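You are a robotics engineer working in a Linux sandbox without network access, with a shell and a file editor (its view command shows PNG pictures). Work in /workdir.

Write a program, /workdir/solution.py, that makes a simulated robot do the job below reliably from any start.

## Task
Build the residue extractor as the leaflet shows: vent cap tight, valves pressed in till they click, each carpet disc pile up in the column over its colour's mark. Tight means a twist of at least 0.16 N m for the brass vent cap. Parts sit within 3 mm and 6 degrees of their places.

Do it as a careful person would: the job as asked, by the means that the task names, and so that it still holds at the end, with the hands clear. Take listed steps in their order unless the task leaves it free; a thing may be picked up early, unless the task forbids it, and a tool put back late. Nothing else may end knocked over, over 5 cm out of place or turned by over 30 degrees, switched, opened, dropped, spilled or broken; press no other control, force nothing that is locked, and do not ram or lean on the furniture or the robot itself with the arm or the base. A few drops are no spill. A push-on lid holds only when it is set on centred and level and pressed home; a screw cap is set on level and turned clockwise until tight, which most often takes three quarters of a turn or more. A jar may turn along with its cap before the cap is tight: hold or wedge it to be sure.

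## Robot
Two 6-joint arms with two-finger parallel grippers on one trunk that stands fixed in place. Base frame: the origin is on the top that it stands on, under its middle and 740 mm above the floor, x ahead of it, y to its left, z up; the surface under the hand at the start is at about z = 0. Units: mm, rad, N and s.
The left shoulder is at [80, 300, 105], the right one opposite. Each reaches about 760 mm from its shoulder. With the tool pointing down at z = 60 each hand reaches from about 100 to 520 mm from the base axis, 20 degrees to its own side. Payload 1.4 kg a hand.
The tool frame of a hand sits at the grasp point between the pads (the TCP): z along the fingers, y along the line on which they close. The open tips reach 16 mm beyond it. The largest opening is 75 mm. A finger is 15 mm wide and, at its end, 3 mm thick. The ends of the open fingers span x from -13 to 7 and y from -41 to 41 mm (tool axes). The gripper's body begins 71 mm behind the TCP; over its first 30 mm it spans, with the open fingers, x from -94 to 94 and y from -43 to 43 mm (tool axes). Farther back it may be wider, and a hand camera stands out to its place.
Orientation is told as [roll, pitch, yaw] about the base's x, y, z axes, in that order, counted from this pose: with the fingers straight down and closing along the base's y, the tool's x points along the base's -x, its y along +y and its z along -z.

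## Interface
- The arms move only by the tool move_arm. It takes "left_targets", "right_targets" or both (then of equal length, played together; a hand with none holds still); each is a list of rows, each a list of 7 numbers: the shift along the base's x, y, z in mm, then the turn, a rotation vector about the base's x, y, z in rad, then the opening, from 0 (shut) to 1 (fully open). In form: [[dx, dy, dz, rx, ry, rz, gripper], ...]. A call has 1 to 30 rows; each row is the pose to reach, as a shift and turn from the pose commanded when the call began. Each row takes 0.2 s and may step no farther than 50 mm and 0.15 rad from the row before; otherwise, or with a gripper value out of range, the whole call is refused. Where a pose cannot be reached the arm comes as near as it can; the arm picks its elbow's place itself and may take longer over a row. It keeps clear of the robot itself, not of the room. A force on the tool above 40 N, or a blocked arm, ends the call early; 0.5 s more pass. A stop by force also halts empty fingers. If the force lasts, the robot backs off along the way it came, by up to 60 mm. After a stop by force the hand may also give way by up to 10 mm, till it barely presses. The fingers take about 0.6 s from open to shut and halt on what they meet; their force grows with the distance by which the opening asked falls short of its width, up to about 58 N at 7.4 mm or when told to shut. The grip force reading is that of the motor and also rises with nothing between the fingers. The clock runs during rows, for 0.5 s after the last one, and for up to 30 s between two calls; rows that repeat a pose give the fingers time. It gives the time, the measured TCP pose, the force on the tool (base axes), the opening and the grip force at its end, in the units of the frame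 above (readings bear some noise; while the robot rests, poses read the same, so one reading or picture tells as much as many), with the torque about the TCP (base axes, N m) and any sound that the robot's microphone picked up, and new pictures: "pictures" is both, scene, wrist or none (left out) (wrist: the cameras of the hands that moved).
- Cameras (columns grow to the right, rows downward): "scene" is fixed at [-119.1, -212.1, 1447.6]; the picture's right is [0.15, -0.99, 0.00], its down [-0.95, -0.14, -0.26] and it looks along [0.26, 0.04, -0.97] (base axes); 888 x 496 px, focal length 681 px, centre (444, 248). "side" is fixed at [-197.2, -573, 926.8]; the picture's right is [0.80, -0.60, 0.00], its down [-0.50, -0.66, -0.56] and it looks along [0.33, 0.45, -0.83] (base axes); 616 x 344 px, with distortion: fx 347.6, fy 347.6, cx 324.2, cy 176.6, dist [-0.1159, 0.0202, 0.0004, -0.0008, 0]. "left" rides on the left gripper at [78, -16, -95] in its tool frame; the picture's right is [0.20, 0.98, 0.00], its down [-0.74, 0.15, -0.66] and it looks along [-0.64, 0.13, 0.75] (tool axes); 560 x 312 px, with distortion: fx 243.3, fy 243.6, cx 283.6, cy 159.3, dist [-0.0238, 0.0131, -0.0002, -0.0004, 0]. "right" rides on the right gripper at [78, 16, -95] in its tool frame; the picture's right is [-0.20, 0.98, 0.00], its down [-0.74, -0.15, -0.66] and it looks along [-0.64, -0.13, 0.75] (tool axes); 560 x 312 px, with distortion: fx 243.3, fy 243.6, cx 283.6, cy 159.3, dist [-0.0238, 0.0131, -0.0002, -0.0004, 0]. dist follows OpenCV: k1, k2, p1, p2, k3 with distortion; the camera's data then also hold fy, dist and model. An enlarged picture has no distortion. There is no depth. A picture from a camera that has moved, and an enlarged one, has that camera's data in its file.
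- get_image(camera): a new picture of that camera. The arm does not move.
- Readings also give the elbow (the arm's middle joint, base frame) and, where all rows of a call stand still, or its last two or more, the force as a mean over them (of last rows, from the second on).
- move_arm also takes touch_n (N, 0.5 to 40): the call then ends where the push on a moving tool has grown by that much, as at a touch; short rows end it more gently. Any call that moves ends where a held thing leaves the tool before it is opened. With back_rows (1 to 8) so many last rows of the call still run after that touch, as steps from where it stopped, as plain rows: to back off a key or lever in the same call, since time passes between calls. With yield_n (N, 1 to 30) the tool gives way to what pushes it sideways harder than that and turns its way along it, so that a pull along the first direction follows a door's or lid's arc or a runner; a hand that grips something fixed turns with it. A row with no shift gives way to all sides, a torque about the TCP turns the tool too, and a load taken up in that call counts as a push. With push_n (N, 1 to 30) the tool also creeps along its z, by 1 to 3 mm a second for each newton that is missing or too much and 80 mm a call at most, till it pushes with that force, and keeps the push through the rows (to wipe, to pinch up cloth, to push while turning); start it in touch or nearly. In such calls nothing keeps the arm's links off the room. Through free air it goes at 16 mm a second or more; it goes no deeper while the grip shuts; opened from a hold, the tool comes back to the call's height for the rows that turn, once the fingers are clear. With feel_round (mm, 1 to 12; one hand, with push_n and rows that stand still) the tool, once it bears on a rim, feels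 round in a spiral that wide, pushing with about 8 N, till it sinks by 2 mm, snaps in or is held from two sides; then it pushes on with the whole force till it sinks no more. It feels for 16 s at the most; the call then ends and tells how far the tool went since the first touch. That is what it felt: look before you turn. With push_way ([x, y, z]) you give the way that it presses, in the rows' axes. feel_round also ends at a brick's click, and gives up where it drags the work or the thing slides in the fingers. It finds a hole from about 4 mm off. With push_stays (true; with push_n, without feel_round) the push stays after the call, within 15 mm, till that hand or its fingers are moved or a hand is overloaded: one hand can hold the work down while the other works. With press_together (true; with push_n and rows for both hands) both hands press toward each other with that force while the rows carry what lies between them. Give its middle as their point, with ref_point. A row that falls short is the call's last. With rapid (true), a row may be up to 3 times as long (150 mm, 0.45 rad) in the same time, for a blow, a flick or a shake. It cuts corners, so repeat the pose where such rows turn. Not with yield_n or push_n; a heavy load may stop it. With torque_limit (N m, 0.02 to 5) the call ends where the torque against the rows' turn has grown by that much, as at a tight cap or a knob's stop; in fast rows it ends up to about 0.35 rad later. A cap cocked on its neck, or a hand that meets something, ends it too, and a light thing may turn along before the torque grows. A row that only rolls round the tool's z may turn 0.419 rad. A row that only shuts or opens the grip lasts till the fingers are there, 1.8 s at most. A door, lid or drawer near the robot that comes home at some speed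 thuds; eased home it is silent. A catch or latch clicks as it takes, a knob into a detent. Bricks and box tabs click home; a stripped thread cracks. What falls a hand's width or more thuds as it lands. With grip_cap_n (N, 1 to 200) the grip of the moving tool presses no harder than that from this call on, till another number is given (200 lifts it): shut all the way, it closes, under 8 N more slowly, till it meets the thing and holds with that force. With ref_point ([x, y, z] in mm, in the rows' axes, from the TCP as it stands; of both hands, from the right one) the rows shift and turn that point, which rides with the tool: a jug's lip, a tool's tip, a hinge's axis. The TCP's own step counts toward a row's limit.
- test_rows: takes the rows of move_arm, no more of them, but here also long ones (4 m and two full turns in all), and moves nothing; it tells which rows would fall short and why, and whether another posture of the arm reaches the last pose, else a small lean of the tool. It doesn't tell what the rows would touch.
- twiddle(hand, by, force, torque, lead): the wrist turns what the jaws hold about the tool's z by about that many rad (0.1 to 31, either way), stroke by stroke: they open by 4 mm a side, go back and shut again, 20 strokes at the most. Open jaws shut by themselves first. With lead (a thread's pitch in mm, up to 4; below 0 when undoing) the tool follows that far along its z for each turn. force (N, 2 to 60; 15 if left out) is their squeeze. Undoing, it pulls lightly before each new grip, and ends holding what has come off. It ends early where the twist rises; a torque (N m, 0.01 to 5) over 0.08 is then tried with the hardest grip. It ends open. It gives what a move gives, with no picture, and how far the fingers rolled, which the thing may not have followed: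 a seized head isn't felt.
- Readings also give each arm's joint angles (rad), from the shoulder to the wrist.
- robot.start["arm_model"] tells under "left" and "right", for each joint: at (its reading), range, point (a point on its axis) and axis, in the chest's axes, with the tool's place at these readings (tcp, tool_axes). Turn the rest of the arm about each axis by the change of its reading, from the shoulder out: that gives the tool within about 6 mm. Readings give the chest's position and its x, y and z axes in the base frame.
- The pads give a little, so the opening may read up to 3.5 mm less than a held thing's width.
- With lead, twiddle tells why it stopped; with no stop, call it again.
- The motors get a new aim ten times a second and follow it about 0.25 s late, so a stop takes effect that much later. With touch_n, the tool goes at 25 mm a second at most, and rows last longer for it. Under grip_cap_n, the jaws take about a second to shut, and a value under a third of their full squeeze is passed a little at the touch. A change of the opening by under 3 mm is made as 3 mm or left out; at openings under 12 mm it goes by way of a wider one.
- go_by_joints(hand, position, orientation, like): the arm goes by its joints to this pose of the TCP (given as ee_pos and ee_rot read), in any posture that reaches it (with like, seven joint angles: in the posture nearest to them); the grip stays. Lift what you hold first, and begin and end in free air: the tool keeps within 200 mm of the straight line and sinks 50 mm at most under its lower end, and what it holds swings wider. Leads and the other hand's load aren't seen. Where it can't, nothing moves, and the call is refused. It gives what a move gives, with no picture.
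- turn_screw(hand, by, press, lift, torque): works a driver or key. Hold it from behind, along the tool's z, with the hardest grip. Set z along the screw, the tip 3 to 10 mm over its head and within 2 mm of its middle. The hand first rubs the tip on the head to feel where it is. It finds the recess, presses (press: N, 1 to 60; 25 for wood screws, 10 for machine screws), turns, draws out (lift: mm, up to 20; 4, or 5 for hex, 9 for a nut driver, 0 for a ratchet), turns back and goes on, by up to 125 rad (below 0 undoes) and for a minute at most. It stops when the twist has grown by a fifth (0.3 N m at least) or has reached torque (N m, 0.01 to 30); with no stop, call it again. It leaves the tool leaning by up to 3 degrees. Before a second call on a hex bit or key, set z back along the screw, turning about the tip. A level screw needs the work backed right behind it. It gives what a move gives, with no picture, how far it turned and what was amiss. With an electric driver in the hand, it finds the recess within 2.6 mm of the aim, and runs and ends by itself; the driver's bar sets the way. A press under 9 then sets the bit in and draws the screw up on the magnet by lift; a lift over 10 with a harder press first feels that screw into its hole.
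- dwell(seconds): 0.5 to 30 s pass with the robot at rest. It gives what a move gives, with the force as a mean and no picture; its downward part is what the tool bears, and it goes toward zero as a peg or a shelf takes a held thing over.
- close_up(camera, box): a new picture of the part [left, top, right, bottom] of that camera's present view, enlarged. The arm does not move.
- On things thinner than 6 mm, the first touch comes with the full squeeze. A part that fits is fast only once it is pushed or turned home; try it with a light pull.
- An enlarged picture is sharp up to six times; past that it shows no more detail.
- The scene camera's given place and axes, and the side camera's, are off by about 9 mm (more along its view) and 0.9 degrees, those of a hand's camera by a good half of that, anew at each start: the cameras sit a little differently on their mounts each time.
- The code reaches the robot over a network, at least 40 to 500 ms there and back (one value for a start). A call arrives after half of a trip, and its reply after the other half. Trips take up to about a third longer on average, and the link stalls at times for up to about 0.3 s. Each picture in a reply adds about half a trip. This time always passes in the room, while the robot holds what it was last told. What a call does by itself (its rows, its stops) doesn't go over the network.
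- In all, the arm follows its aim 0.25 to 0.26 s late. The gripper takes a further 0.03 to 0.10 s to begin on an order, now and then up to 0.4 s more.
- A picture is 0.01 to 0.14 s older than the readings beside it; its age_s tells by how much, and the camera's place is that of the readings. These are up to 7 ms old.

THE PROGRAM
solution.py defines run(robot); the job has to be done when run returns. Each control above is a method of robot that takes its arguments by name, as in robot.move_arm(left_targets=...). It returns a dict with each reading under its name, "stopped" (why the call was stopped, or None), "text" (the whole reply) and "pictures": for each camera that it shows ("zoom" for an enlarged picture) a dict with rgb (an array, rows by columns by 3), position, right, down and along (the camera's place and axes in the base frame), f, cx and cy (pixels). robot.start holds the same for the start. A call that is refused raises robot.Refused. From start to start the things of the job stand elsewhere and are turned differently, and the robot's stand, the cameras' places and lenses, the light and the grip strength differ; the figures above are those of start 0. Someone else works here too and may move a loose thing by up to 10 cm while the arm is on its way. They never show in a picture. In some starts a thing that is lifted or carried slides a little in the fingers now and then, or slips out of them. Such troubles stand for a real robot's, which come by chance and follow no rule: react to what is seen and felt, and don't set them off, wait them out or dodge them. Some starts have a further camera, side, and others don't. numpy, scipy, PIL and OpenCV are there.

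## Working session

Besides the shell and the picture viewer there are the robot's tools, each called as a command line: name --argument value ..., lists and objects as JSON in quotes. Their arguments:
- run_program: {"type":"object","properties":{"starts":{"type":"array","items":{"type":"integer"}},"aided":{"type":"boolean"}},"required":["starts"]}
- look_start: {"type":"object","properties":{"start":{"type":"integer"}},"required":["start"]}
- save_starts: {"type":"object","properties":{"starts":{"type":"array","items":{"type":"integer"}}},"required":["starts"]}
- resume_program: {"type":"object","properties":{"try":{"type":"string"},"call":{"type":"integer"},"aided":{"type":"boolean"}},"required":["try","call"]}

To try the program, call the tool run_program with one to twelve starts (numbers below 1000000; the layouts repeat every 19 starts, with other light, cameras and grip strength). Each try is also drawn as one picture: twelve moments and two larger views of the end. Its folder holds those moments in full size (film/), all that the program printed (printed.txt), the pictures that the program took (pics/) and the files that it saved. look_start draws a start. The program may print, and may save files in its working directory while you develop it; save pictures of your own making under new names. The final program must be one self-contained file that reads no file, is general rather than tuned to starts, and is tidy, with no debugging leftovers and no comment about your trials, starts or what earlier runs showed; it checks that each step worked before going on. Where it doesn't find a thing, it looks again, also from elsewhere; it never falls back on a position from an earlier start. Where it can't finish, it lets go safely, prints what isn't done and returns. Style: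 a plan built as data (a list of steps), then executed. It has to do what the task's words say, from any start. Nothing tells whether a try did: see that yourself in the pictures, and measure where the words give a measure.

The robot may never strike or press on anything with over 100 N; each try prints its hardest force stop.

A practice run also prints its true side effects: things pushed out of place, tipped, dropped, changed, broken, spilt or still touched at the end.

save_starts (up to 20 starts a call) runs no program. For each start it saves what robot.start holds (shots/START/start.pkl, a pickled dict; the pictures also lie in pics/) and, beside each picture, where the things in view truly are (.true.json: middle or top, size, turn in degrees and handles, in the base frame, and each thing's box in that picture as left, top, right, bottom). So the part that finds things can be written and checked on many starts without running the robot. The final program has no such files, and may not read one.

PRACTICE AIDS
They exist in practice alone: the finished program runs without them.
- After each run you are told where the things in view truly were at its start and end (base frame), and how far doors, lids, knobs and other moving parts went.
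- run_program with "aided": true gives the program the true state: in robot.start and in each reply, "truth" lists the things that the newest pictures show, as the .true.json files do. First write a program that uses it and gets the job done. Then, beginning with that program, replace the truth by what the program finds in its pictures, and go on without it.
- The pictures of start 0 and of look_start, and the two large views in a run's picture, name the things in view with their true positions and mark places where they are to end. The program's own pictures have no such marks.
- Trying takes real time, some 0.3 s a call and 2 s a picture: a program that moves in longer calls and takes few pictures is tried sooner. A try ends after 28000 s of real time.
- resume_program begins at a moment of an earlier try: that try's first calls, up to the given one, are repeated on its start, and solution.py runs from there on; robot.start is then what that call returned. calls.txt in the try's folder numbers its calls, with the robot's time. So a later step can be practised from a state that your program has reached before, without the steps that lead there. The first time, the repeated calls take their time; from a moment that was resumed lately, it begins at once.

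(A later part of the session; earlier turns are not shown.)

```bash
cd /workdir/src; cat p11_carry.py
```

```text
# ------------------------------------------------------ planning grips and carries

@dataclass(frozen=True)
class Hold:
    """A place on an upright axis of a part where the pads can bear, and how the tool may lean there.

    With a corner (mm), the pads bear that far off their middle, toward their lower edge.
    """
    width: float
    span: tuple
    heights: tuple
    leans: range
    depths: tuple = (12.5, 9.0)
    spins: tuple = (0,)
    aside: float = 0.0
    cost: float = 0.0
    corner: float = 0.0


HOLDS = {
    "cap": [Hold(27.4, (0, 15), (10,), range(-144, 150, 8)), Hold(27.4, (0, 15), (5,), range(112, 250, 8))],
    "vial": [Hold(22, (0, 56), (50, 45), range(-136, 140, 8)),
             Hold(22, (0, 56), (30, 12), range(-136, 140, 16), (9.0,), cost=1.0)],
    "valve": [Hold(19, (11, 34), (27, 23), range(-136, 140, 8)),
              Hold(19, (11, 34), (31, 15), range(-136, 140, 16), (9.0,), cost=1.5)],
    "column": [Hold(28.8, (54.6, CUP_RIM), (60.5,), range(-136, 140, 8)),
               Hold(19, (19, 47), (38, 26), range(-136, 140, 16), (9.0,), cost=1.5)],
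    "disc": [Hold(19.5, (0, 13), (10, 7), range(-144, 150, 8), (13.5, 11.5)),
             Hold(19.5, (0, 13), (11.5,), range(-52, 54, 8), (14.5,), cost=3.0, corner=5.0),
             Hold(20.9, (0, 13), (4.5, 2.5), range(112, 250, 8), (13.5, 11.5))],
    "rack": [Hold(5.6, (30, 61.7), (53,), range(-32, 48, 8), (9.0,), spins=(90,)),
             Hold(26.8, (30, 61.7), (53,), range(-32, 48, 8), (9.0,), cost=0.6)],
    "lid": [Hold(27.6, (LID_PLATE, LID_RIDGE), (22.5, 24.5), range(-32, 48, 8), (12.5, 10.5)),
            Hold(15.6, (LID_RIDGE, PORT_TOP), (36.5,), range(-56, 60, 8), (12.5,), (45, 90, 135, 225, 270, 315), 20, 2.0)],
}
STEADY_TILTS = {"valve": (90,), "column": (82,), "vial": (0, 90), "disc": (0, 90), "cap": (0, 90)}
TRIP_COST, MOST_TRIPS, LIFT = 1.5, 3, 30.0
SKEWS = (0.25, -0.25, 0.48, -0.48)


@dataclass
class Grip:
    """The tool's pose in the frame of the part that it holds, and the point between the pads."""
    pose: np.ndarray
    width: float
    point: tuple = (0, 0, 0)
    cost: float = 0.0

    @property
    def lean(self):
        return angle_between(self.pose[:3, 2], -UP)

    @property
    def lever(self):
        """How far the wrist is from the part's axis."""
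        return norm(carry(self.pose, np.negative(LINKS[5]) - LINKS[3])[:2])

    @property
    def tips(self):
        """How far the shut fingers, where they lie close to the part's axis, stay above its foot."""
        balls = carry_balls(self.pose, finger_balls(round(self.width)))
        return lowest_point(balls[np.argsort(norm(balls[:, :2], axis=1))[:24]])

    def askew(self, angle):
        """The tool's pose with the pads at an angle to the part's axis; the part turns as they shut."""
        return nudged(self.pose, np.array([0, 0, 0, angle, 0, 0]), np.array(self.point)) if angle else self.pose

    def load(self, thing):
        return carry_balls(inverse(self.pose), thing.shape.balls)


def pad_contact(tool, hold):
    """The length of the held axis that lies on the pads, allowing for a miss."""
    x, _, z = carry(inverse(tool), np.outer(np.arange(*hold.span, 0.5), UP) + [hold.aside, 0, 0]).T
    return min(0.5 * np.sum((z + dz < FINGER_TIP) & (z + dz > -8) & (x + dx < FINGER_FRONT)
                            & (x + dx > np.maximum(finger_back(z + dz), -13)))
               for dx, dz in ((1.2, 0), (-1.2, 0), (0, 1.2)))


@lru_cache(maxsize=None)
def grips_of(kind):
    grips, solids = [], SHAPES[kind].solids
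    for hold in HOLDS[kind]:
        for height, spin, lean, depth in itertools.product(hold.heights, hold.spins, hold.leans, hold.depths):
            point = (hold.aside, 0, height)
            pad = (max(-3, (FINGER_FRONT + finger_back(depth)) / 2) + hold.corner * np.sign(lean), 0, depth)
            tool = (frame(point) @ turn(2, math.radians(spin)) @ turn(1, -math.radians(lean))
                    @ frame(axes=FINGERS_DOWN) @ inverse(frame(pad)))
            body = np.vstack([finger_balls(round(hold.width + 8)), palm_balls(1), palm_balls(-1)])
            contact = pad_contact(tool, hold)
            if contact >= (1 if hold.corner else 3.5) and solids.clearance(carry_balls(tool, body)) > 1:
                grips.append(Grip(tool, hold.width, point, hold.cost + 0.08 * max(0, 12 - contact)))
    return grips


def equivalents(kind, pose):
    """The poses in which a part fills the same place; of a lying one, some have their y level."""
    if kind not in RESTING_TILTS:
        return pose @ np.array([turn(2, 0), turn(2, np.pi)])
    if abs(pose[2, 2]) < 0.97:
        pose = pose @ turn(2, math.atan2(pose[2, 1], pose[2, 0]))
    spins = range(0, 360, 15) if abs(pose[2, 2]) > 0.5 else (0, 15, 165, 180, 195, 345)
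    return pose @ np.array([turn(2, math.radians(spin)) for spin in spins])


def turned_like(kind, pose, model):
    """Among the poses that fill the same place as a part's, the one turned most like a model."""
    if kind in RESTING_TILTS:
        return frame(pose[:3, 3], swing(model[:3, 2], pose[:3, 2]) @ model[:3, :3])
    return pose if pose[:3, 0] @ model[:3, 0] > 0 else pose @ turn(2, np.pi)


@dataclass
class Stance:
    """The tool at a part, the height from which it comes down, and the fingers' opening."""
    cost: float = math.inf
    tool: np.ndarray = None
    part: np.ndarray = None
    rise: float = 0.0
    opening: float = 0.0

    @property
    def above(self):
        return shifted(self.tool, UP * self.rise)

    def raised(self, space, load=None):
        return replace(self, rise=space.headroom(self.tool, self.opening, load, self.rise))


class Berth:
    """The ways in which one arm can hold a part at a place, and come straight up off it.

    The place is a list of poses, any of which will do at its price. The cost
    of a grip is a lower bound until its stance has been worked out.
    """

    def __init__(self, space, grips, poses, prices=0.0, rise=LIFT, gaps=(8.0, 4.0), push=0.0, skew=0.0):
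        self.space, self.grips, self.poses, self.rise, self.push = space, grips, poses, rise, push
        self.gaps = np.add(gaps, 10 * abs(skew))
        self.tools = poses @ np.array([grip.askew(skew) for grip in grips])[:, None]
        joints, above = (solve_joints(space.side, shifted(self.tools, UP * height)) for height in (0, rise))
        self.rough = np.maximum(posture_cost(space.hand, joints), posture_cost(space.hand, above))
        self.rough += prices + space.hand.wariness(self.tools)
        fingers = finger_balls(round(grips[-1].width + 2 * gaps[-1])) + [0, 0, 0, 0.8]
        balls = np.vstack([fingers[:20], fingers[fingers[:, 0] < -70], palm_balls(space.side) + [0, 0, 0, 2]])
        lowest = (self.tools[..., 2, :3] @ balls[:, :3].T - balls[:, 3]).min(-1) + self.tools[..., 2, 3]
        self.rough[(lowest < 0) | (np.abs(above - joints).max(-1) > 1.0)] = math.inf
        self.costs, self.stances = self.rough.min(1), {}

    def stance(self, index):
        if index not in self.stances:
            best = Stance()
            for pose in np.argsort(self.rough[index])[:40]:
                for rank, gap in enumerate(self.gaps):
                    cost = self.rough[index, pose] + 0.5 * rank
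                    if cost < best.cost - 0.15:
                        stance = Stance(cost, self.tools[index, pose], self.poses[pose], self.rise,
                                        self.grips[index].width + 2 * gap)
                        stance.cost += 2.5 * self.is_cramped(stance) + 2.0 * self.is_screened(stance)
                        stance.cost += 3.0 * crowding(self.space, stance)
                        best = stance if stance.cost < best.cost else best
            self.stances[index], self.costs[index] = best, best.cost
        return self.stances[index]

    def is_screened(self, stance):
        """Whether something stands between the hovering hand's camera and the part."""
        eye = carry(stance.above, self.space.hand.camera.local[:3, 3])
        return self.space.solids.hide(carry(stance.tool, [(0, 0, 6.0)]), eye)[0]

    def is_cramped(self, stance):
        """Whether the aim for the downward push would lie beyond a stop or in the robot's body."""
        if not self.push:
            return False
        joints = solve_joints(self.space.side, stance.tool)
        aim = joints + self.space.hand.bias(joints, -UP * self.push, carry(inverse(stance.tool), stance.part[:3, 3]))
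        return joint_room(aim) < 0 or self.space.gaps(aim, stance.opening)[2] < 4

    def ban(self, index):
        self.stances[index], self.costs[index] = Stance(), math.inf


def crowding(space, stance, least=0.8):
    """From 0 with ample room around the way down to 1 or more with none; infinite if it is blocked.
    Close to the robot's body, whose outline is only roughly known, the robot has the last word."""
    path = solve_joints(space.side, np.array([shifted(stance.tool, UP * height)
                                              for height in (0, *spaced([0], [stance.rise], 12)[:, 0])]))
    if joint_room(path).min() < 0:
        return math.inf
    room, body = 9.0, math.inf
    for joints in path:
        things, floor, own, other, walls = space.gaps(joints, stance.opening, limit=16.0, floor=False)
        room, body = min(room, things, floor, other, walls), min(body, own)
        if room < least or body < -BODY_DOUBT:
            return math.inf
    tightness = max(1 - room / 9, (9 - body) / 14) ** 2
    return tightness + (space.hand.objection(path[::-1], stance.opening) if body < 16 else 0.0)


def free_spots(cell, kind, count=10, away=()):
    """Places on the bare table, among the known things, at which a part can be set down."""
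    solids = Solids.join([STAND] + [thing.solids for thing in cell.things if not thing.held])
    spots = SPOTS[norm(SPOTS - [280, 0, 0], axis=1) < 560]
    room = np.min([solids.heights(spots + UP * z).max(0).min(0) for z in (4, 40)], axis=0) - SHAPES[kind].radius
    known = ConvexHull([thing.centre[:2] for thing in cell.things]).equations
    outside = np.maximum(0, (spots[:, :2] @ known[:, :2].T + known[:, 2]).max(1))
    costs = np.abs(spots - [280, 0, 0]) @ [1 / 300, 1 / 250, 0] - np.minimum(room, 50) / 25 + outside / 40
    costs[(room < 10) | (outside > 90)] = math.inf
    for point in away:
        costs[norm(spots[:, :2] - point[:2], axis=1) < 90 + SHAPES[kind].radius] = math.inf
    found = []
    while len(found) < count and costs.min() < math.inf:
        found.append(spots[np.argmin(costs)])
        costs[norm(spots - found[-1], axis=1) < 70] = math.inf
    return found


def shelves(cell, kind, away=()):
    """Where a part can be left on the table: how it rests, and poses and prices for letting go."""
    found = []
    for spot, tilt in itertools.product(free_spots(cell, kind, away=away), STEADY_TILTS.get(kind, (0,))):
        leans, risk = (0, -5, 5, -10, 10) if tilt else (0,), 0.6 if tilt and kind in ("disc", "cap", "vial") else 0.0
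        for yaw in np.arange(8 if tilt else 1 if kind in RESTING_TILTS else 4) * np.pi / 4:
            poses = [equivalents(kind, shifted(resting(kind, tilt + lean, yaw), spot)) for lean in leans]
            found.append((poses[0], np.vstack(poses), np.repeat(np.abs(leans) / 12 + risk, len(poses[0]))))
    return found


@dataclass
class Trip:
    """One hand's trip with a part, which ends at its goal or, short of that, on the table."""
    hand: Hand
    thing: Thing
    grip: Grip
    take: Stance
    put: Stance
    final: bool


class Relay:
    """Finds how the hands get one of some like parts to a goal, if need be by way of the table.

    The goal makes berths of a space and the grips; without one, any free place will do.
    """

    def __init__(self, cell, things, goal=None, away=()):
        self.cell, self.things, self.goal, self.away = cell, things, goal, away
        self.kind, self.grips = things[0].kind, grips_of(things[0].kind)
        self.spaces = [self.space(hand, things if len(things) == 1 else ()) for hand in cell.hands]
        self.puts = [[goal(space, self.grips)] if goal else [] for space in self.spaces]
        self.sources, self.takes = [], [[], []]
        self.add_sources(0.0)

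    def space(self, hand, without):
        return Space(self.cell, hand, without, postures=[self.cell.parking(self.cell.other(hand))])

    def add_sources(self, skew):
        for thing in self.things:
            self.sources.insert(0, thing)
            for hand, takes in zip(self.cell.hands, self.takes):
                takes.insert(0, Berth(self.space(hand, [thing]), self.grips, equivalents(self.kind, thing.pose),
                                      4 * abs(skew), skew=skew))

    def first_trip(self):
        """Tries the direct ways, then those by the table, then, in a tight place, taking a slender part askew."""
        cost, trip = self.search() if self.goal else (math.inf, None)
        if cost > TRIP_COST + 3.5:
            for rests, poses, prices in shelves(self.cell, self.kind, self.away):
                for space, takes, puts in zip(self.spaces, self.takes, self.puts):
                    takes.append(Berth(space, self.grips, rests))
                    puts.append(Berth(space, self.grips, poses, prices, gaps=(6.0, 3.0)))
            cost, trip = self.search()
        if (not trip or trip.take.cost > 2.2) and self.kind in ("vial", "valve", "column") and not self.things[0].parent:
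            for skew in SKEWS:
                self.add_sources(skew)
            cost, trip = self.search()
        return trip

    def cheapest(self):
        """The cheapest legs by the costs known so far, each as hand, grip and two berths."""
        takes, puts = (np.array([[berth.costs for berth in row] for row in rows]) for rows in (self.takes, self.puts))
        sources, goals = len(self.sources), 1 if self.goal else puts.shape[1]
        reached = np.r_[np.zeros(sources), np.full(takes.shape[1] - sources, math.inf)]
        trail = []
        for _ in range(MOST_TRIPS if self.goal else 1):
            held = reached[:, None] + takes
            total = held.min(1, keepdims=True) + puts + [grip.cost + TRIP_COST for grip in self.grips]
            reached = np.r_[np.full(sources, math.inf), total.min((0, 2))[goals:]]
            trail.append((held, total))
        del trail[1 + int(np.argmin([total[:, :goals].min() for _, total in trail])):]
        place = int(np.argmin(trail[-1][1].min((0, 2))[:goals]))
        cost, legs = trail[-1][1][:, place].min(), []
        for held, total in reversed(trail) if cost < math.inf else ():
            hand, grip = np.unravel_index(np.argmin(total[:, place]), total[:, place].shape)
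            origin = int(np.argmin(held[hand, :, grip]))
            legs.insert(0, (hand, grip, self.takes[hand][origin], self.puts[hand][place]))
            place = origin - sources + goals
        return cost, legs

    def search(self):
        """The cost of the best relay that holds up to a closer check, and its first trip."""
        best, detours = (math.inf, None), 0
        for _ in range(5000):
            bound, legs = self.cheapest() if self.puts[0] else (math.inf, [])
            cost = sum(TRIP_COST + self.grips[grip].cost + take.stance(grip).cost + put.stance(grip).cost
                       for _, grip, take, put in legs) if legs else math.inf
            best = min(best, (cost, legs), key=lambda item: item[0])
            if best[0] > bound + 0.3:
                continue
            if not best[1] or detours > 10:
                break
            side, index, take, put = best[1][0]
            trip = self.trip(side, index, take, put, bool(self.goal) and len(best[1]) == 1)
            blocked = self.blocked_berth(trip, take, put)
            if not blocked:
                return best[0], trip
            blocked.ban(index)
            best, detours = (math.inf, None), detours + 1
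        return math.inf, None

    def trip(self, side, index, take, put, final):
        thing, grip = self.sources[self.takes[side].index(take)], self.grips[index]
        stances = [berth.stance(index).raised(take.space, grip.load(thing)) for berth in (take, put)]
        return Trip(self.cell.hands[side], thing, grip, *stances, final)

    def blocked_berth(self, trip, take, put):
        """The berth, if any, to which there is no path through the air."""
        hand, load = trip.hand, trip.grip.load(trip.thing)
        start, end = (solve_joints(hand.side, stance.above) for stance in (trip.take, trip.put))
        if self.space(hand, ()).route(hand.joints, start, max(hand.opening, trip.take.opening)) is None:
            return take
        return put if take.space.route(start, end, trip.grip.width, load) is None else None
```

```bash
cd /workdir/src; cat p12_work.py p14_plan.py
```

```text
# ------------------------------------------------------------ handling the parts

SQUEEZES = {"rack": 45, "lid": 50, "valve": 55, "disc": 10}
SLIDE = [2.0, 0.1, 2.0, 0.005, 0.06, 0.005]


class Porter:
    """Picks parts up and sets them down, and gets the hands out of trouble."""

    def __init__(self, scout):
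        self.scout, self.cell, self.source = scout, scout.cell, None

    def look(self, names, things, points, margin=12.0):
        """Fits things in enlarged pictures of some points, and returns those that were seen."""
        views = [self.cell.zoom(name, points, margin) for name in names]
        return {thing for view in views for thing in things if self.cell.observe(view, thing)}

    def reach(self, hand, thing, grip, stance):
        """Brings the open fingers down around a part, and returns its pose as the grip takes it."""
        cell, grip = self.cell, replace(grip, pose=inverse(stance.part) @ stance.tool)
        cell.park(cell.other(hand))
        cell.travel(hand, solve_joints(hand.side, stance.above), stance.opening)
        if thing.parent:
            cell.take_bearings(cell.picture(hand.name))
            self.look([hand.name], [thing.parent, thing], thing.points, 25)
        else:
            self.scout.recheck(hand, thing)
        part = turned_like(thing.kind, thing.pose, stance.part)
        change = twist_between(stance.part, part, thing.centre)
        stance = replace(stance, tool=part @ grip.pose)
        if thing not in cell.things or norm(change[:3]) > 20 or norm(change[3:]) > 0.3:
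            raise Trouble(f"the {thing.kind} is no longer where it was")
        over_table = lowest_point(carry_balls(stance.tool, finger_balls(round(stance.opening))))
        if crowding(Space(cell, hand, [thing]), stance, 0.0) == math.inf or over_table < -0.5:
            raise Trouble(f"there is no room for the fingers at the {thing.kind}")
        hand.glide(hand.line(stance.above, shifted(stance.tool, UP * np.clip(7 - over_table, 0, 4))))
        return self.centre_on(hand, thing, grip, part)

    def centre_on(self, hand, thing, grip, part):
        """Steers the fingers, which are around a part already, to their exact place on it."""
        def miss():
            place = hand.pose[:3, 3]
            return place, twist_between(hand.pose, turned_like(thing.kind, thing.pose, part) @ grip.pose, place)

        for _ in range(3):
            points = thing.points if thing.small else carry(hand.pose, [(0, 45, 25), (0, -45, 25), (0, 0, -10)])
            if thing not in self.look([hand.name], [thing], points):
                self.look([hand.name], [thing], points, 40)
            shift = miss()[1][:3]
            if norm(shift) > 20 or abs(shift @ hand.pose[:3, 1]) > (hand.opening - grip.width) / 2 + 3:
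                raise Trouble(f"the fingers have missed the {thing.kind}")
            if hand.steer(miss, np.diag([1.2, 1.2, 1.0, 25, 25, 25])) and norm(shift) < 7:
                break
        return turned_like(thing.kind, thing.pose, part)

    def pinch(self, hand, thing, grip, squeeze):
        hand.set_fingers(0, squeeze)
        if not -5 < hand.opening - grip.width < 3:
            raise Trouble(f"the fingers did not close on the {thing.kind} as they should")

    def pick(self, trip):
        hand, thing, grip = trip.hand, trip.thing, trip.grip
        part = self.reach(hand, thing, grip, trip.take)
        self.pinch(hand, thing, grip, SQUEEZES.get(thing.kind, 20))
        local, self.source = inverse(hand.pose) @ part, None if thing.parent else part
        hold, across = carry(local, grip.point), local[:3, :3] @ grip.pose[:3, 1]
        centring = np.r_[0, -hold[1], 0, rotation_vector(swing(across, [0, 1, 0]))]
        thing.put(hand.pose @ nudged(local, centring, hold), IN_FINGERS, hand.wrist)
        hand.load, hand.load_width = thing, grip.width
        hand.glide(hand.line(shifted(hand.pose, UP * trip.take.rise)), hold=1)

    def bring(self, hand, stance):
        """Carries the load to above a stance, and allows for its having slid on the way."""
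        self.cell.travel(hand, solve_joints(hand.side, stance.above))
        if hand.opening < hand.load_width - 6:
            raise Trouble(f"the {hand.load.kind} has slipped out of the fingers")
        self.cell.filter.loosen(hand.load.slot, SLIDE)

    def move_load(self, hand, goal, **options):
        """Moves the load in a straight line to a pose."""
        tool = turned_like(hand.load.kind, goal, hand.load.pose) @ inverse(hand.load.local)
        hand.glide(hand.line(tool, step=6.0), **options)

    def let_go(self, hand, stance):
        hand.set_fingers(stance.opening)
        hand.load, hand.load_width = None, 0.0

    def withdraw(self, hand, rise):
        """Raises the hand straight up, though no farther than the arm reaches."""
        while rise > 16 and joint_room(solve_joints(hand.side, shifted(hand.pose, UP * rise))) < -0.1:
            rise -= 4
        hand.glide(hand.line(shifted(hand.pose, UP * rise)), hold=2)

    def set_down(self, hand, stance):
        cell, thing = self.cell, hand.load
        self.bring(hand, stance)
        cell.take_bearings(cell.picture(hand.name))
        self.look([hand.name], [thing], thing.points)
        self.move_load(hand, shifted(stance.part, -UP), free=False)
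        self.let_go(hand, stance)
        thing.put(*settled(thing))
        self.withdraw(hand, stance.rise)
        self.scout.confirm(hand.name, thing, SURE_MERIT)

    def set_aside(self, hand):
        """Puts the load back or on a free place, held as it is; failing that, lets go just over one."""
        cell, thing = self.cell, hand.load
        cell.park(cell.other(hand))
        grip, space = Grip(inverse(thing.local), hand.load_width), Space(cell, hand)
        places = [(poses, prices) for _, poses, prices in shelves(cell, thing.kind)]
        if self.source is not None:
            places.append((equivalents(thing.kind, self.source), 0.3))
        depth = max(FINGER_TIP, (hand.load_balls[:, 2] + hand.load_balls[:, 3]).max())
        hanging = [turn(2, yaw) @ frame(UP * depth, FINGERS_DOWN) @ thing.local for yaw in np.arange(0, 6.2, 0.524)]
        anyhow = [(shifted(np.array(hanging), spot), 0.0) for spot in free_spots(cell, thing.kind)]
        for options, height in ((places, 0), (places, 8), (places, 20), (anyhow, 3), (anyhow, 30)):
            berths = [Berth(space, [grip], shifted(poses, UP * height), prices, gaps=(6.0, 3.0))
                      for poses, prices in options]
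            stances = [berth.stance(0) for berth in sorted(berths, key=lambda berth: berth.costs[0])[:20]]
            for stance in sorted((each for each in stances if each.cost < math.inf), key=lambda each: each.cost)[:6]:
                stance = stance.raised(space, hand.load_balls)
                if space.route(hand.joints, solve_joints(hand.side, stance.above), grip.width, hand.load_balls):
                    with hand.trying(stance.tool):
                        return self.set_down(hand, stance)
        raise Trouble(f"there is no place to put the {thing.kind} down")

    def back_off(self, hand):
        """Raises a hand till it and its load are clear of everything."""
        rise = Space(self.cell, hand).headroom(hand.pose, hand.opening, hand.load_balls)
        if rise:
            hand.glide(hand.line(shifted(hand.pose, UP * rise)), free=False)

    def write_off(self, hand):
        """Notes that the load is gone, most likely to somewhere under the hand."""
        thing, hand.load, hand.load_width = hand.load, None, 0.0
        thing.put(*settled(thing))
        self.scout.forget(thing)
        self.scout.doubt(thing.centre, 80)

    def recover(self, failures=0):
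        """Leaves both hands empty and parked. The more often that has failed, the less choosy it is."""
        for hand in self.cell.hands:
            hand.take_aim()
            hand.wrist.loosen()
            if hand.pose[2, 3] < PARTS_HEIGHT:
                self.scout.doubt(hand.pose[:3, 3], 40)
            if hand.load:
                hand.set_fingers(0 if failures < 4 else hand.load_width + 12)
            if hand.load and (hand.grip or hand.opening < max(hand.load_width - 6, 2)):
                self.write_off(hand)
            if not hand.load and hand.grip == 0:
                hand.set_fingers(hand.opening + 12)
            if failures == 2:
                hand.glide(spaced(hand.joints, hand.joints - np.eye(6)[1] * 0.15, 0.03), free=False)
            self.back_off(hand)
        for hand in self.cell.hands:
            if hand.load:
                self.set_aside(hand)
        for hand in self.cell.hands * 2:
            with suppress(Trouble):
                self.cell.park(hand)


def settled(thing):
    """The pose in which a part would come to rest on the table under it, and its sigmas."""
    pose, place = thing.pose, thing.centre * [1, 1, 0]
    tilt = min(RESTING_TILTS.get(thing.kind, (0,)),
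               key=lambda tilt: abs(tilt - math.degrees(angle_between(pose[:3, 2], UP))))
    x, y, _ = pose[:3, 2 if tilt % 180 else 0]
    return shifted(resting(thing.kind, tilt, math.atan2(y, x)), place), ON_TABLE
# ------------------------------------------------------------------- the job

MOST_TROUBLES, MOST_TRIES = 40, 12


@dataclass(frozen=True)
class Step:
    """A skill of the fitter, to be used on a seat till it is filled or, for fastening, fast."""
    title: str
    skill: object
    seat: Seat

    def is_done(self, fitter):
        return self.seat in (fitter.filled if self.skill is Fitter.install else fitter.fastened)


def make_plan(marks):
    """The leaflet's steps in their order, for the colours that are marked at the stations."""
    cap = Seat("cap", None, STUB, 9, (5, 13))
    rack = Seat("rack", None, (0, 0, TANK_RIM), TANK_RIM - DECK + 1, (70, 74.5))
    vials = [Seat("vial", rack, (x, 0, RACK_RIM), 15, (19, 24)) for x in STATIONS]
    lid = Seat("lid", None, (0, 0, TANK_RIM), LID_LIP + 1, (5, 10))
    valves = [Seat("valve", lid, (x, 0, PORT_TOP), VALVE_SPIGOT, (1.5, 13), snaps=True) for x in STATIONS]
    columns = [Seat("column", valve, (0, 0, VALVE_TOP), 13, (11.5, 16.5)) for valve in valves]
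    discs = [Seat("disc", column, (0, 0, CUP_RIM), 3.5, (7.4, 11), pile=mark) for column, mark in zip(columns, marks)]
    plan = [Step("set the vent cap on", Fitter.install, cap), Step("screw the vent cap tight", Fitter.screw_tight, cap),
            Step("put the rack into the tank", Fitter.install, rack)]
    plan += [Step(f"put vial {n} into the rack", Fitter.install, vial) for n, vial in enumerate(vials, 1)]
    plan += [Step("put the lid on", Fitter.install, lid)]
    for n, valve in enumerate(valves, 1):
        plan += [Step(f"set valve {n} into its port", Fitter.install, valve),
                 Step(f"press valve {n} in till it clicks", Fitter.press_home, valve)]
    plan += [Step(f"put column {n} into its valve", Fitter.install, column) for n, column in enumerate(columns, 1)]
    return plan + [Step(f"put the {disc.pile} disc into its column", Fitter.install, disc) for disc in discs]


class Job:
    """Works through the plan, and after any trouble tidies up, looks again and goes on."""

    def __init__(self, robot):
        self.cell = Cell(robot)
        self.scout = Scout(self.cell)
        self.fitter = Fitter(self.scout)
        self.plan, self.tries, self.troubles, self.untidy = [], {}, 0, 0

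    def open_steps(self):
        return [step for step in self.plan if not step.is_done(self.fitter)]

    def advance(self):
        """Does the next thing that is due, and tells whether there is any sense in going on."""
        if self.untidy:
            self.fitter.porter.recover(self.untidy - 1)
            self.untidy = 0
        if not self.plan:
            self.scout.survey()
            self.plan = make_plan(self.scout.read_marks())
        self.fitter.audit()
        if self.scout.unsettled:
            self.scout.complete()
        step = next(iter(self.open_steps()), None)
        self.tries[step] = self.tries.get(step, 0) + 1
        if step is None or self.tries[step] > MOST_TRIES:
            return False
        step.skill(self.fitter, step.seat)
        return True

    def work(self):
        while self.troubles < MOST_TROUBLES:
            try:
                if not self.advance():
                    break
            except Trouble as trouble:
                print("Trouble:", trouble)
                self.troubles, self.untidy = self.troubles + 1, self.untidy + 1

    def finish(self):
        """Empties the hands, parks the arms and says what is left undone."""
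        for failures in range(5):
            with suppress(Trouble):
                self.fitter.porter.recover(failures)
                break
        left = [step.title for step in self.open_steps()] if self.plan else ["the whole job"]
        print("Not done: " + "; ".join(left) if left else "The extractor is built.")


def run(robot):
    job = Job(robot)
    try:
        job.work()
    finally:
        job.finish()
```

```bash
cd /workdir/src; cat p13_fit.py
```

```text
# ---------------------------------------------------------------- assembling

HOVER, NEAR = 14.0, 3.0
USUAL_PUSH, HARDEST_PUSH = 22.0, 32.0
CAP_TWIST, CAP_SQUEEZE, MOST_STROKES = 0.26, 38, 20
MOST_LEAN = {"rack": 0.035, "lid": 0.035, "valve": 0.2, "disc": 0.2}


@dataclass(frozen=True)
class Seat:
    """Where a part goes: in at a point of the part in another seat, or of the base.

    The fingers let go at one depth under that point, and the part sits within a range of depths.
    """
    kind: str
    on: "Seat"
    entry: tuple
    let_go: float
    depths: tuple
    snaps: bool = False
    pile: str = None

    def rests_on(self, other):
        return self == other or bool(self.on) and self.on.rests_on(other)


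class Fitter:
    """Puts the parts into their seats and fastens them."""

    def __init__(self, scout):
        self.scout, self.cell, self.porter = scout, scout.cell, Porter(scout)
        self.filled, self.fastened, self.strays, self.doubted = {}, set(), {}, None

    def supports(self, seat):
        """The things under a seat, from the base upward."""
        return self.supports(seat.on) + [self.filled[seat.on]] if seat.on else self.cell.all_of("base")

    def entry(self, seat, depth=0.0):
        return self.supports(seat)[-1].pose @ frame(np.subtract(seat.entry, UP * depth))

    def placing(self, seat, thing):
        """How far a part is off the middle of its seat's mouth, how much it leans, and how deep it is in."""
        local = inverse(turned_like(seat.kind, self.entry(seat), thing.pose)) @ thing.pose
        at_mouth = carry(local, UP * np.clip(-local[2, 3], 0, 12))
        return norm(at_mouth[:2]), norm(rotation_vector(local[:3, :3])), -local[2, 3]

    def sits(self, seat, thing, depths):
        aside, lean, depth = self.placing(seat, thing)
        return aside < 2.5 and lean < MOST_LEAN.get(thing.kind, 0.1) and depths[0] < depth < depths[1]

    def vacate(self, seat):
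        for other in [other for other in self.filled if other.rests_on(seat)]:
            thing = self.filled.pop(other)
            self.fastened.discard(other)
            if other != seat:
                self.lose(other, thing)

    def candidates(self, seat):
        """The parts that could go into a seat; one that sits badly in it comes first."""
        things = self.cell.all_of(seat.kind)
        if seat.pile:
            names = name_piles([thing.pile for thing in things])
            things = [thing for thing, name in zip(things, names) if name == seat.pile]
        things = [thing for thing in things if thing not in self.filled.values()]
        return [thing for thing in things if thing.parent] or things

    def audit(self):
        """Looks, from the top down, whether the parts under a doubted seat still sit."""
        while self.doubted in self.filled and not self.verify(self.doubted, self.filled[self.doubted]):
            self.vacate(self.doubted)
            self.doubted = self.doubted.on
        self.doubted = None

    def recall(self, seat):
        """Supposes a part to be in its seat after all, if it was lost sight of there and is not on the table."""
        thing = self.strays.pop(seat, None)
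        if thing in self.scout.lost:
            self.scout.lost.remove(thing)
            self.cell.things.append(thing)
            self.suppose(seat, thing, np.mean(seat.depths))

    def suppose(self, seat, thing, depth, play=math.inf):
        sigmas = [0.5, 0.5, 3, 0.04, 0.04, 0.01] if thing.small else [1, 1, 3, 0.015, 0.015, 0.01]
        thing.put(self.entry(seat, depth), np.minimum(sigmas, play), self.supports(seat)[-1])

    def lose(self, seat, thing):
        if thing in self.cell.things:
            self.scout.forget(thing)
            self.strays[seat] = thing

    def install(self, seat):
        """Makes one trip toward getting a part into a seat."""
        self.recall(seat)
        if not self.candidates(seat):
            self.scout.complete()
        things = self.candidates(seat)
        if not things:
            raise Trouble(f"no {seat.kind} was found")
        if things[0].parent and self.verify(seat, things[0]):
            self.filled[seat] = things[0]
        if seat in self.filled or things[0] not in self.cell.things:
            return
        relay = Relay(self.cell, things, partial(self.berth_at, seat))
        trip = relay.first_trip() or self.clearing_trip(things)
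        with trip.hand.trying(trip.take.tool):
            self.porter.pick(trip)
        with trip.hand.trying(trip.put.tool):
            if trip.final:
                self.insert(trip.hand, seat, trip.put)
            else:
                self.porter.set_down(trip.hand, trip.put)

    def berth_at(self, seat, space, grips):
        """The ways to hold a part in its seat. The best have the wrist over it and its foot in sight."""
        poses = equivalents(seat.kind, self.entry(seat, seat.let_go))
        in_tank = max(0.0, carry(self.supports(seat)[0].pose, UP * TANK_RIM)[2] - self.entry(seat)[2, 3])
        prices = [[(3.0 if seat.snaps else 0.6) * max(0.0, (grip.lever / 240) ** 2 - 0.35)
                   + 3.0 * (seat.snaps and grip.lean > 1.6) + 0.5 * max(0.0, 4.5 - grip.tips)]
                  for grip in grips]
        return Berth(space, grips, poses, prices, seat.let_go + HOVER + in_tank, (5.0, 2.5), USUAL_PUSH * seat.snaps)

    def clearing_trip(self, things):
        """A trip that takes a neighbour away from parts that cannot be got at."""
        def gap(other):
            return min(other.solids.clearance(carry_balls(thing.pose, thing.shape.balls), 90)
                       for thing in things if thing is not other)

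        others = [other for other in self.cell.all_of(*HOLDS) if not other.parent and [other] != things]
        for other in sorted(others, key=gap)[:4]:
            trip = gap(other) < 90 and Relay(self.cell, [other], away=[thing.centre for thing in things]).first_trip()
            if trip:
                return trip
        for thing in things:
            self.scout.doubt(thing.centre, 40)
        raise Trouble(f"no way was found to bring a {things[0].kind} to its place")

    def watchers(self, hand, seat, stance, sights):
        """Brings the free hand's camera to look at a seat from the side, if it can from a new one;
        names the cameras to use."""
        cell, helper, entry = self.cell, self.cell.other(hand), self.entry(seat)
        own = unit(hand.camera.pose[:3, 3] - entry[:3, 3])
        rim = hand.load.shape.balls[hand.load.shape.balls[:, 2] < 10, :3]
        targets = carry(entry, rim[::1 + len(rim) // 16] + UP * NEAR)
        tool = turned_like(seat.kind, self.entry(seat, -NEAR), hand.load.pose) @ inverse(hand.load.local)

        def preference(joints, ways):
            return 4 * (ways @ own) ** 2 + sum(5 * (ways @ sight) ** 4 for sight in sights)

        postures = [solve_joints(hand.side, tool), hand.joints, solve_joints(hand.side, stance.tool)]
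        postures = [joints for joints in postures if np.isfinite(joints).all()]
        names = [hand.name, helper.name] if cell.face(helper, targets, preference, postures) else [hand.name, *cell.fixed]
        sights.append(unit(cell.lenses[names[1]].eye - entry[:3, 3]))
        for name in names:
            cell.take_bearings(cell.picture(name))
        return names

    def look_at(self, names, seat, thing, margin=12.0):
        """Fits a part and what it goes into in enlarged pictures, and returns what was seen."""
        points = np.vstack([thing.points, carry(self.entry(seat), [(16, 16, 0), (-16, -16, 0), (0, 0, -14)])])
        supports = self.supports(seat)
        return self.porter.look(names, [*supports[-2 if supports[-1].small else -1:], thing], points, margin)

    def look_afresh(self, hand, names, seat, thing, slide):
        """Looks at a part after it has touched its seat, which may have bent the arm and shifted it."""
        self.cell.filter.loosen(thing.slot, np.multiply(SLIDE, slide))
        hand.wrist.loosen()
        self.look_at(names, seat, thing, 16)
        return self.placing(seat, thing)

    def insert(self, hand, seat, stance):
        """Carries the load to its seat, steers it in under two cameras' eyes, and lets go."""
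        cell, porter, thing, support = self.cell, self.porter, hand.load, self.supports(seat)[-1]
        porter.bring(hand, stance)
        cell.filter.loosen(support.slot, np.multiply(support.sigmas, 0.3 if support.parent else 0))
        sights = []
        names = self.watchers(hand, seat, stance, sights)
        self.check_load(hand, names, seat, stance)
        if self.placing(seat, thing)[2] < -2 * HOVER:
            porter.move_load(hand, self.entry(seat, -HOVER))
        for guess in (0, 0, 1.3, -1.3, 2.5, -2.5):
            if self.line_up(hand, names, seat, guess) and self.enter(hand, names, seat):
                break
            hand.take_aim()
            rise = 2 * NEAR + max(0.0, self.placing(seat, thing)[2])
            porter.move_load(hand, shifted(thing.pose, UP * rise), free=False)
            self.look_afresh(hand, names, seat, thing, 1.0)
            names = self.watchers(hand, seat, stance, sights)
            self.look_at(names, seat, thing)
        else:
            raise Trouble(f"the {seat.kind} would not go in")
        if seat.let_go > 5 and not seat.snaps:
            porter.move_load(hand, self.entry(seat, seat.let_go), free=False)
        porter.let_go(hand, stance)
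        self.leave(hand, names, seat, thing, stance)

    def leave(self, hand, names, seat, thing, stance):
        """Draws the open hand off a part in its seat and, unless it has clicked, looks whether it sits."""
        clicked = seat in self.fastened
        if clicked:
            self.suppose(seat, thing, seat.let_go, 0.5)
            self.filled[seat] = thing
        else:
            self.suppose(seat, thing, np.mean(seat.depths))
            self.filled.pop(seat, None)
        self.porter.withdraw(hand, max(stance.rise, 25))
        if not clicked and not self.verify(seat, thing, names):
            raise Trouble(f"the {seat.kind} does not sit right")
        self.filled[seat] = thing

    def check_load(self, hand, names, seat, stance):
        """Checks that the right part is in the hand, held so that it can go in, and its seat is there."""
        thing, support = hand.load, self.supports(seat)[-1]
        seen = self.look_at(names, seat, thing, 25)
        if not {support, thing} <= seen:
            for each in self.cell.hands:
                each.wrist.loosen()
            self.cell.filter.loosen(thing.slot, np.multiply(SLIDE, 2))
            seen |= self.look_at(names, seat, thing, 50)
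        if support not in seen:
            self.doubted = seat.on
            raise Trouble(f"the {support.kind} was not seen under the {seat.kind}")
        if thing not in seen:
            raise Trouble(f"the {seat.kind} has shifted in the fingers")
        if seat.pile:
            self.scout.note_pile(self.cell.zoom(hand.name, thing.points, 40), thing)
            if thing not in self.candidates(seat):
                raise Trouble(f"the disc in the hand is not the {seat.pile} one")
        goal = turned_like(seat.kind, self.entry(seat, seat.let_go), thing.pose)
        space = Space(self.cell, hand, postures=[self.cell.parking(self.cell.other(hand))])
        if crowding(space, replace(stance, tool=goal @ inverse(thing.local), rise=seat.let_go + NEAR), -0.5) == math.inf:
            raise Trouble(f"the {seat.kind} has slid too far in the fingers")

    def shoulder_swing(self, hand):
        """The twist of the load's foot for each mm that the shoulder alone raises it."""
        twist = joint_twists(hand.side, hand.joints, hand.load.pose[:3, 3])[:, 1]
        return twist / twist[2], 1 / twist[2]

    def line_up(self, hand, names, seat, guess):
        """Steers the load to just over its seat, from where the shoulder alone can lower it in, and tells
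        whether it got there. The guess (mm) shifts that place in the direction that is least well seen."""
        thing, swing_up, stuck = hand.load, self.shoulder_swing(hand)[0], 0
        spread = self.cell.filter.relation(thing, self.supports(seat)[-1], thing.pose[:3, 3])[1][:2, :2]
        vague = np.linalg.eigh(spread)[1][:, 1]
        offset = swing_up * NEAR + np.r_[vague * math.copysign(1, vague @ [1, 0.3]) * guess, np.zeros(4)]

        def miss():
            entry, foot = turned_like(seat.kind, self.entry(seat), thing.pose), thing.pose[:3, 3]
            return foot, twist_between(thing.pose, nudged(entry, offset, entry[:3, 3]), foot)

        tolerances = (0.35, 0.35, 1.3, 0.03, 0.03, 0.1) if thing.small else (0.35, 0.35, 1.3, 0.01, 0.01, 0.004)
        scales = (np.eye(6) - np.outer(swing_up - np.eye(6)[2], np.eye(6)[2])) / np.c_[tolerances].T
        for _ in range(6):
            stuck += not hand.steer(miss, scales)
            self.look_at(names, seat, thing)
            if stuck == 3 or np.abs(scales @ miss()[1]).max() < 1.4:
                break
        return np.abs(scales @ miss()[1]).max() < 5

    def enter(self, hand, names, seat):
        """Lowers the load into the mouth of its seat, pushes it on if it has to snap in, and tells whether it is in."""
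        thing = hand.load
        tips = Grip(inverse(thing.local), hand.load_width).tips
        drop = np.clip(tips, 2.0, min(seat.let_go + 1, 5.0)) - self.placing(seat, thing)[2]
        hand.dip(-max(drop, 1.0) * self.shoulder_swing(hand)[1])
        aside, lean, depth = self.look_afresh(hand, names, seat, thing, 0.5)
        if seat.snaps and depth > 0.3 and aside < 2.5 and lean < 0.15:
            if self.bear_down(hand, thing):
                self.fastened.add(seat)
                return True
            aside, lean, depth = self.look_afresh(hand, names, seat, thing, 1.0)
        return (depth > np.clip(tips - 2.5, 0.6, 2.0) and aside < min(3.5, 0.7 + 0.8 * depth)
                and lean < 1.2 * MOST_LEAN.get(thing.kind, 0.1))

    def bear_down(self, hand, thing):
        """Pushes a gripped part straight down with growing force, and tells whether it clicked.
        The push ends early if the part goes down too easily or off to the side."""
        cell, start, shift, force = self.cell, hand.pose, np.zeros(3), 0.0
        foot, cell.sounds = carry(inverse(start), thing.pose[:3, 3]), ""
        give = joint_twists(hand.side, hand.joints, start[:3, 3])[:3] @ hand.bias(hand.joints, UP, foot)
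        with suppress(Trouble):
            while force < HARDEST_PUSH and shift[2] > -8 - 0.8 * force and norm(shift[:2]) < 10:
                clicked, force = cell.heard_click(), force + min(3.0, 20 / norm(give))
                goal = solve_joints(hand.side, shifted(start, UP * (shift[2] - 1)))
                hand.glide([goal], hold=2, free=False, force=-UP * force, point=foot, relax=False)
                shift = carry(hand.pose, foot) - carry(start, foot)
                if clicked:
                    break
        hand.take_aim()
        return cell.heard_click()

    def press_home(self, seat):
        """Takes a fresh grip on a valve that stands in its port, and pushes till it clicks."""
        cell, porter, thing, grips = self.cell, self.porter, self.filled[seat], grips_of(seat.kind)
        options = []
        for hand in cell.hands:
            berth = self.berth_at(seat, Space(cell, hand, [thing], postures=[cell.parking(cell.other(hand))]), grips)
            options += [(berth.stance(index).cost + grips[index].cost, hand, grips[index], berth.stance(index))
                        for index in np.argsort(berth.costs)[:12]]
        cost, hand, grip, stance = min(options, key=lambda option: option[0])
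        if cost == math.inf:
            raise Trouble(f"no hand can press the {seat.kind}")
        with hand.trying(stance.tool):
            porter.reach(hand, thing, grip, stance)
            porter.pinch(hand, thing, grip, SQUEEZES[seat.kind])
            if self.bear_down(hand, thing):
                self.fastened.add(seat)
            hand.set_fingers(stance.opening)
            self.leave(hand, [hand.name], seat, thing, stance)
            if self.placing(seat, thing)[2] < seat.let_go - 0.6:
                raise Trouble(f"the {seat.kind} has not clicked")
        self.fastened.add(seat)

    def verify(self, seat, thing, names=(), depths=None):
        """Looks, if need be from other sides, whether a part sits in its seat.
        One that has sat there and cannot come out is trusted if it does not show."""
        cell, seen = self.cell, False
        firm = seat in self.filled and (not thing.small or seat.snaps and seat in self.fastened)
        for attempt in range(3 if names else 2):
            if attempt or not names:
                hand = self.scout.visit(thing.centre, thing.sights[-3:])
                names = [hand.name] if hand else cell.fixed
                cell.filter.loosen(thing.slot, [0.5, 0.5, 2, 0.02, 0.02, 0.005])
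            if thing in self.look_at(names, seat, thing, 20):
                seen = True
                if self.sits(seat, thing, depths or seat.depths):
                    return True
        if not seen and not firm:
            self.lose(seat, thing)
        return firm and not seen

    def best_stroke(self, cap):
        """The hand, grip and turns of the cap (clockwise) for the longest stroke with little lean."""
        cell, best = self.cell, (-math.inf, None, None, None)
        angles = np.arange(0, -4 * np.pi, -np.pi / 24)
        spins = np.array([turn(2, angle) for angle in angles])
        for grip, hand in itertools.product(sorted(grips_of("cap"), key=lambda grip: grip.lean), cell.hands):
            penalty = 2 * grip.lean + grip.cost
            if grip.lean > 1 or 3.3 - penalty < best[0]:
                continue
            space = Space(cell, hand, [cap], postures=[cell.parking(cell.other(hand))])
            tools = frame(cap.pose[:3, 3]) @ spins @ grip.pose
            joints, above = (solve_joints(hand.side, shifted(tools, UP * height)) for height in (0, 25))
            good = (joint_room(joints) > 0.2) & (joint_room(above) > 0.05)
            good[good] = [space.clearance(each, grip.width + 14) > 3 for each in joints[good]]
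            for first in np.flatnonzero(good[:48]):
                count = min(26, int(np.argmin(np.r_[good[first:], False])))
                score = count * np.pi / 24 - penalty - posture_cost(hand, joints[first:first + count]).mean()
                if count > 4 and score > best[0]:
                    best = (score, hand, grip, spins[first:first + count])
        if not best[1]:
            raise Trouble("no hand can turn the cap")
        return best[1:]

    def screw_tight(self, seat):
        """Turns the cap stroke by stroke, till two strokes in a row end at the wanted twist."""
        cell, porter, cap = self.cell, self.porter, self.filled[seat]
        hand, grip, spins = self.best_stroke(cap)
        start = frame(cap.pose[:3, 3]) @ spins[0]
        stance = Stance(0.0, start @ grip.pose, start, 25.0, grip.width + 14)
        porter.reach(hand, cap, grip, stance)
        stops = []
        while stops[-2:] != [True, True]:
            if len(stops) * len(spins) > 26 * MOST_STROKES:
                raise Trouble("the cap does not get tight")
            porter.pinch(hand, cap, grip, CAP_SQUEEZE)
            path = solve_joints(hand.side, frame(cap.pose[:3, 3]) @ spins @ grip.pose)
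            stops.append(self.stroke(hand, path))
            hand.set_fingers(stance.opening)
            cell.filter.loosen(cap.slot, [0.1, 0.1, 1.0, 0.01, 0.01, 0])
            hand.glide(path[np.argmin(norm(path - hand.joints, axis=1))::-1])
            self.look_at([hand.name], seat, cap, 25)
            porter.centre_on(hand, cap, grip, start)
        porter.withdraw(hand, stance.rise)
        if not self.verify(seat, cap, [hand.name], (9.3, 13)):
            if cap not in cell.things or not self.sits(seat, cap, seat.depths):
                self.vacate(seat)
            raise Trouble("the cap is not screwed down")
        self.fastened.add(seat)

    @staticmethod
    def stroke(hand, path):
        """One clockwise stroke under a light push; tells whether the twist has ended it."""
        try:
            hand.glide(path[1:], hold=2, free=False, force=-3 * UP, torque_limit=CAP_TWIST)
        except Trouble as trouble:
            if "torque grew" not in str(trouble):
                raise
            hand.take_aim()
            return True
        return False
```

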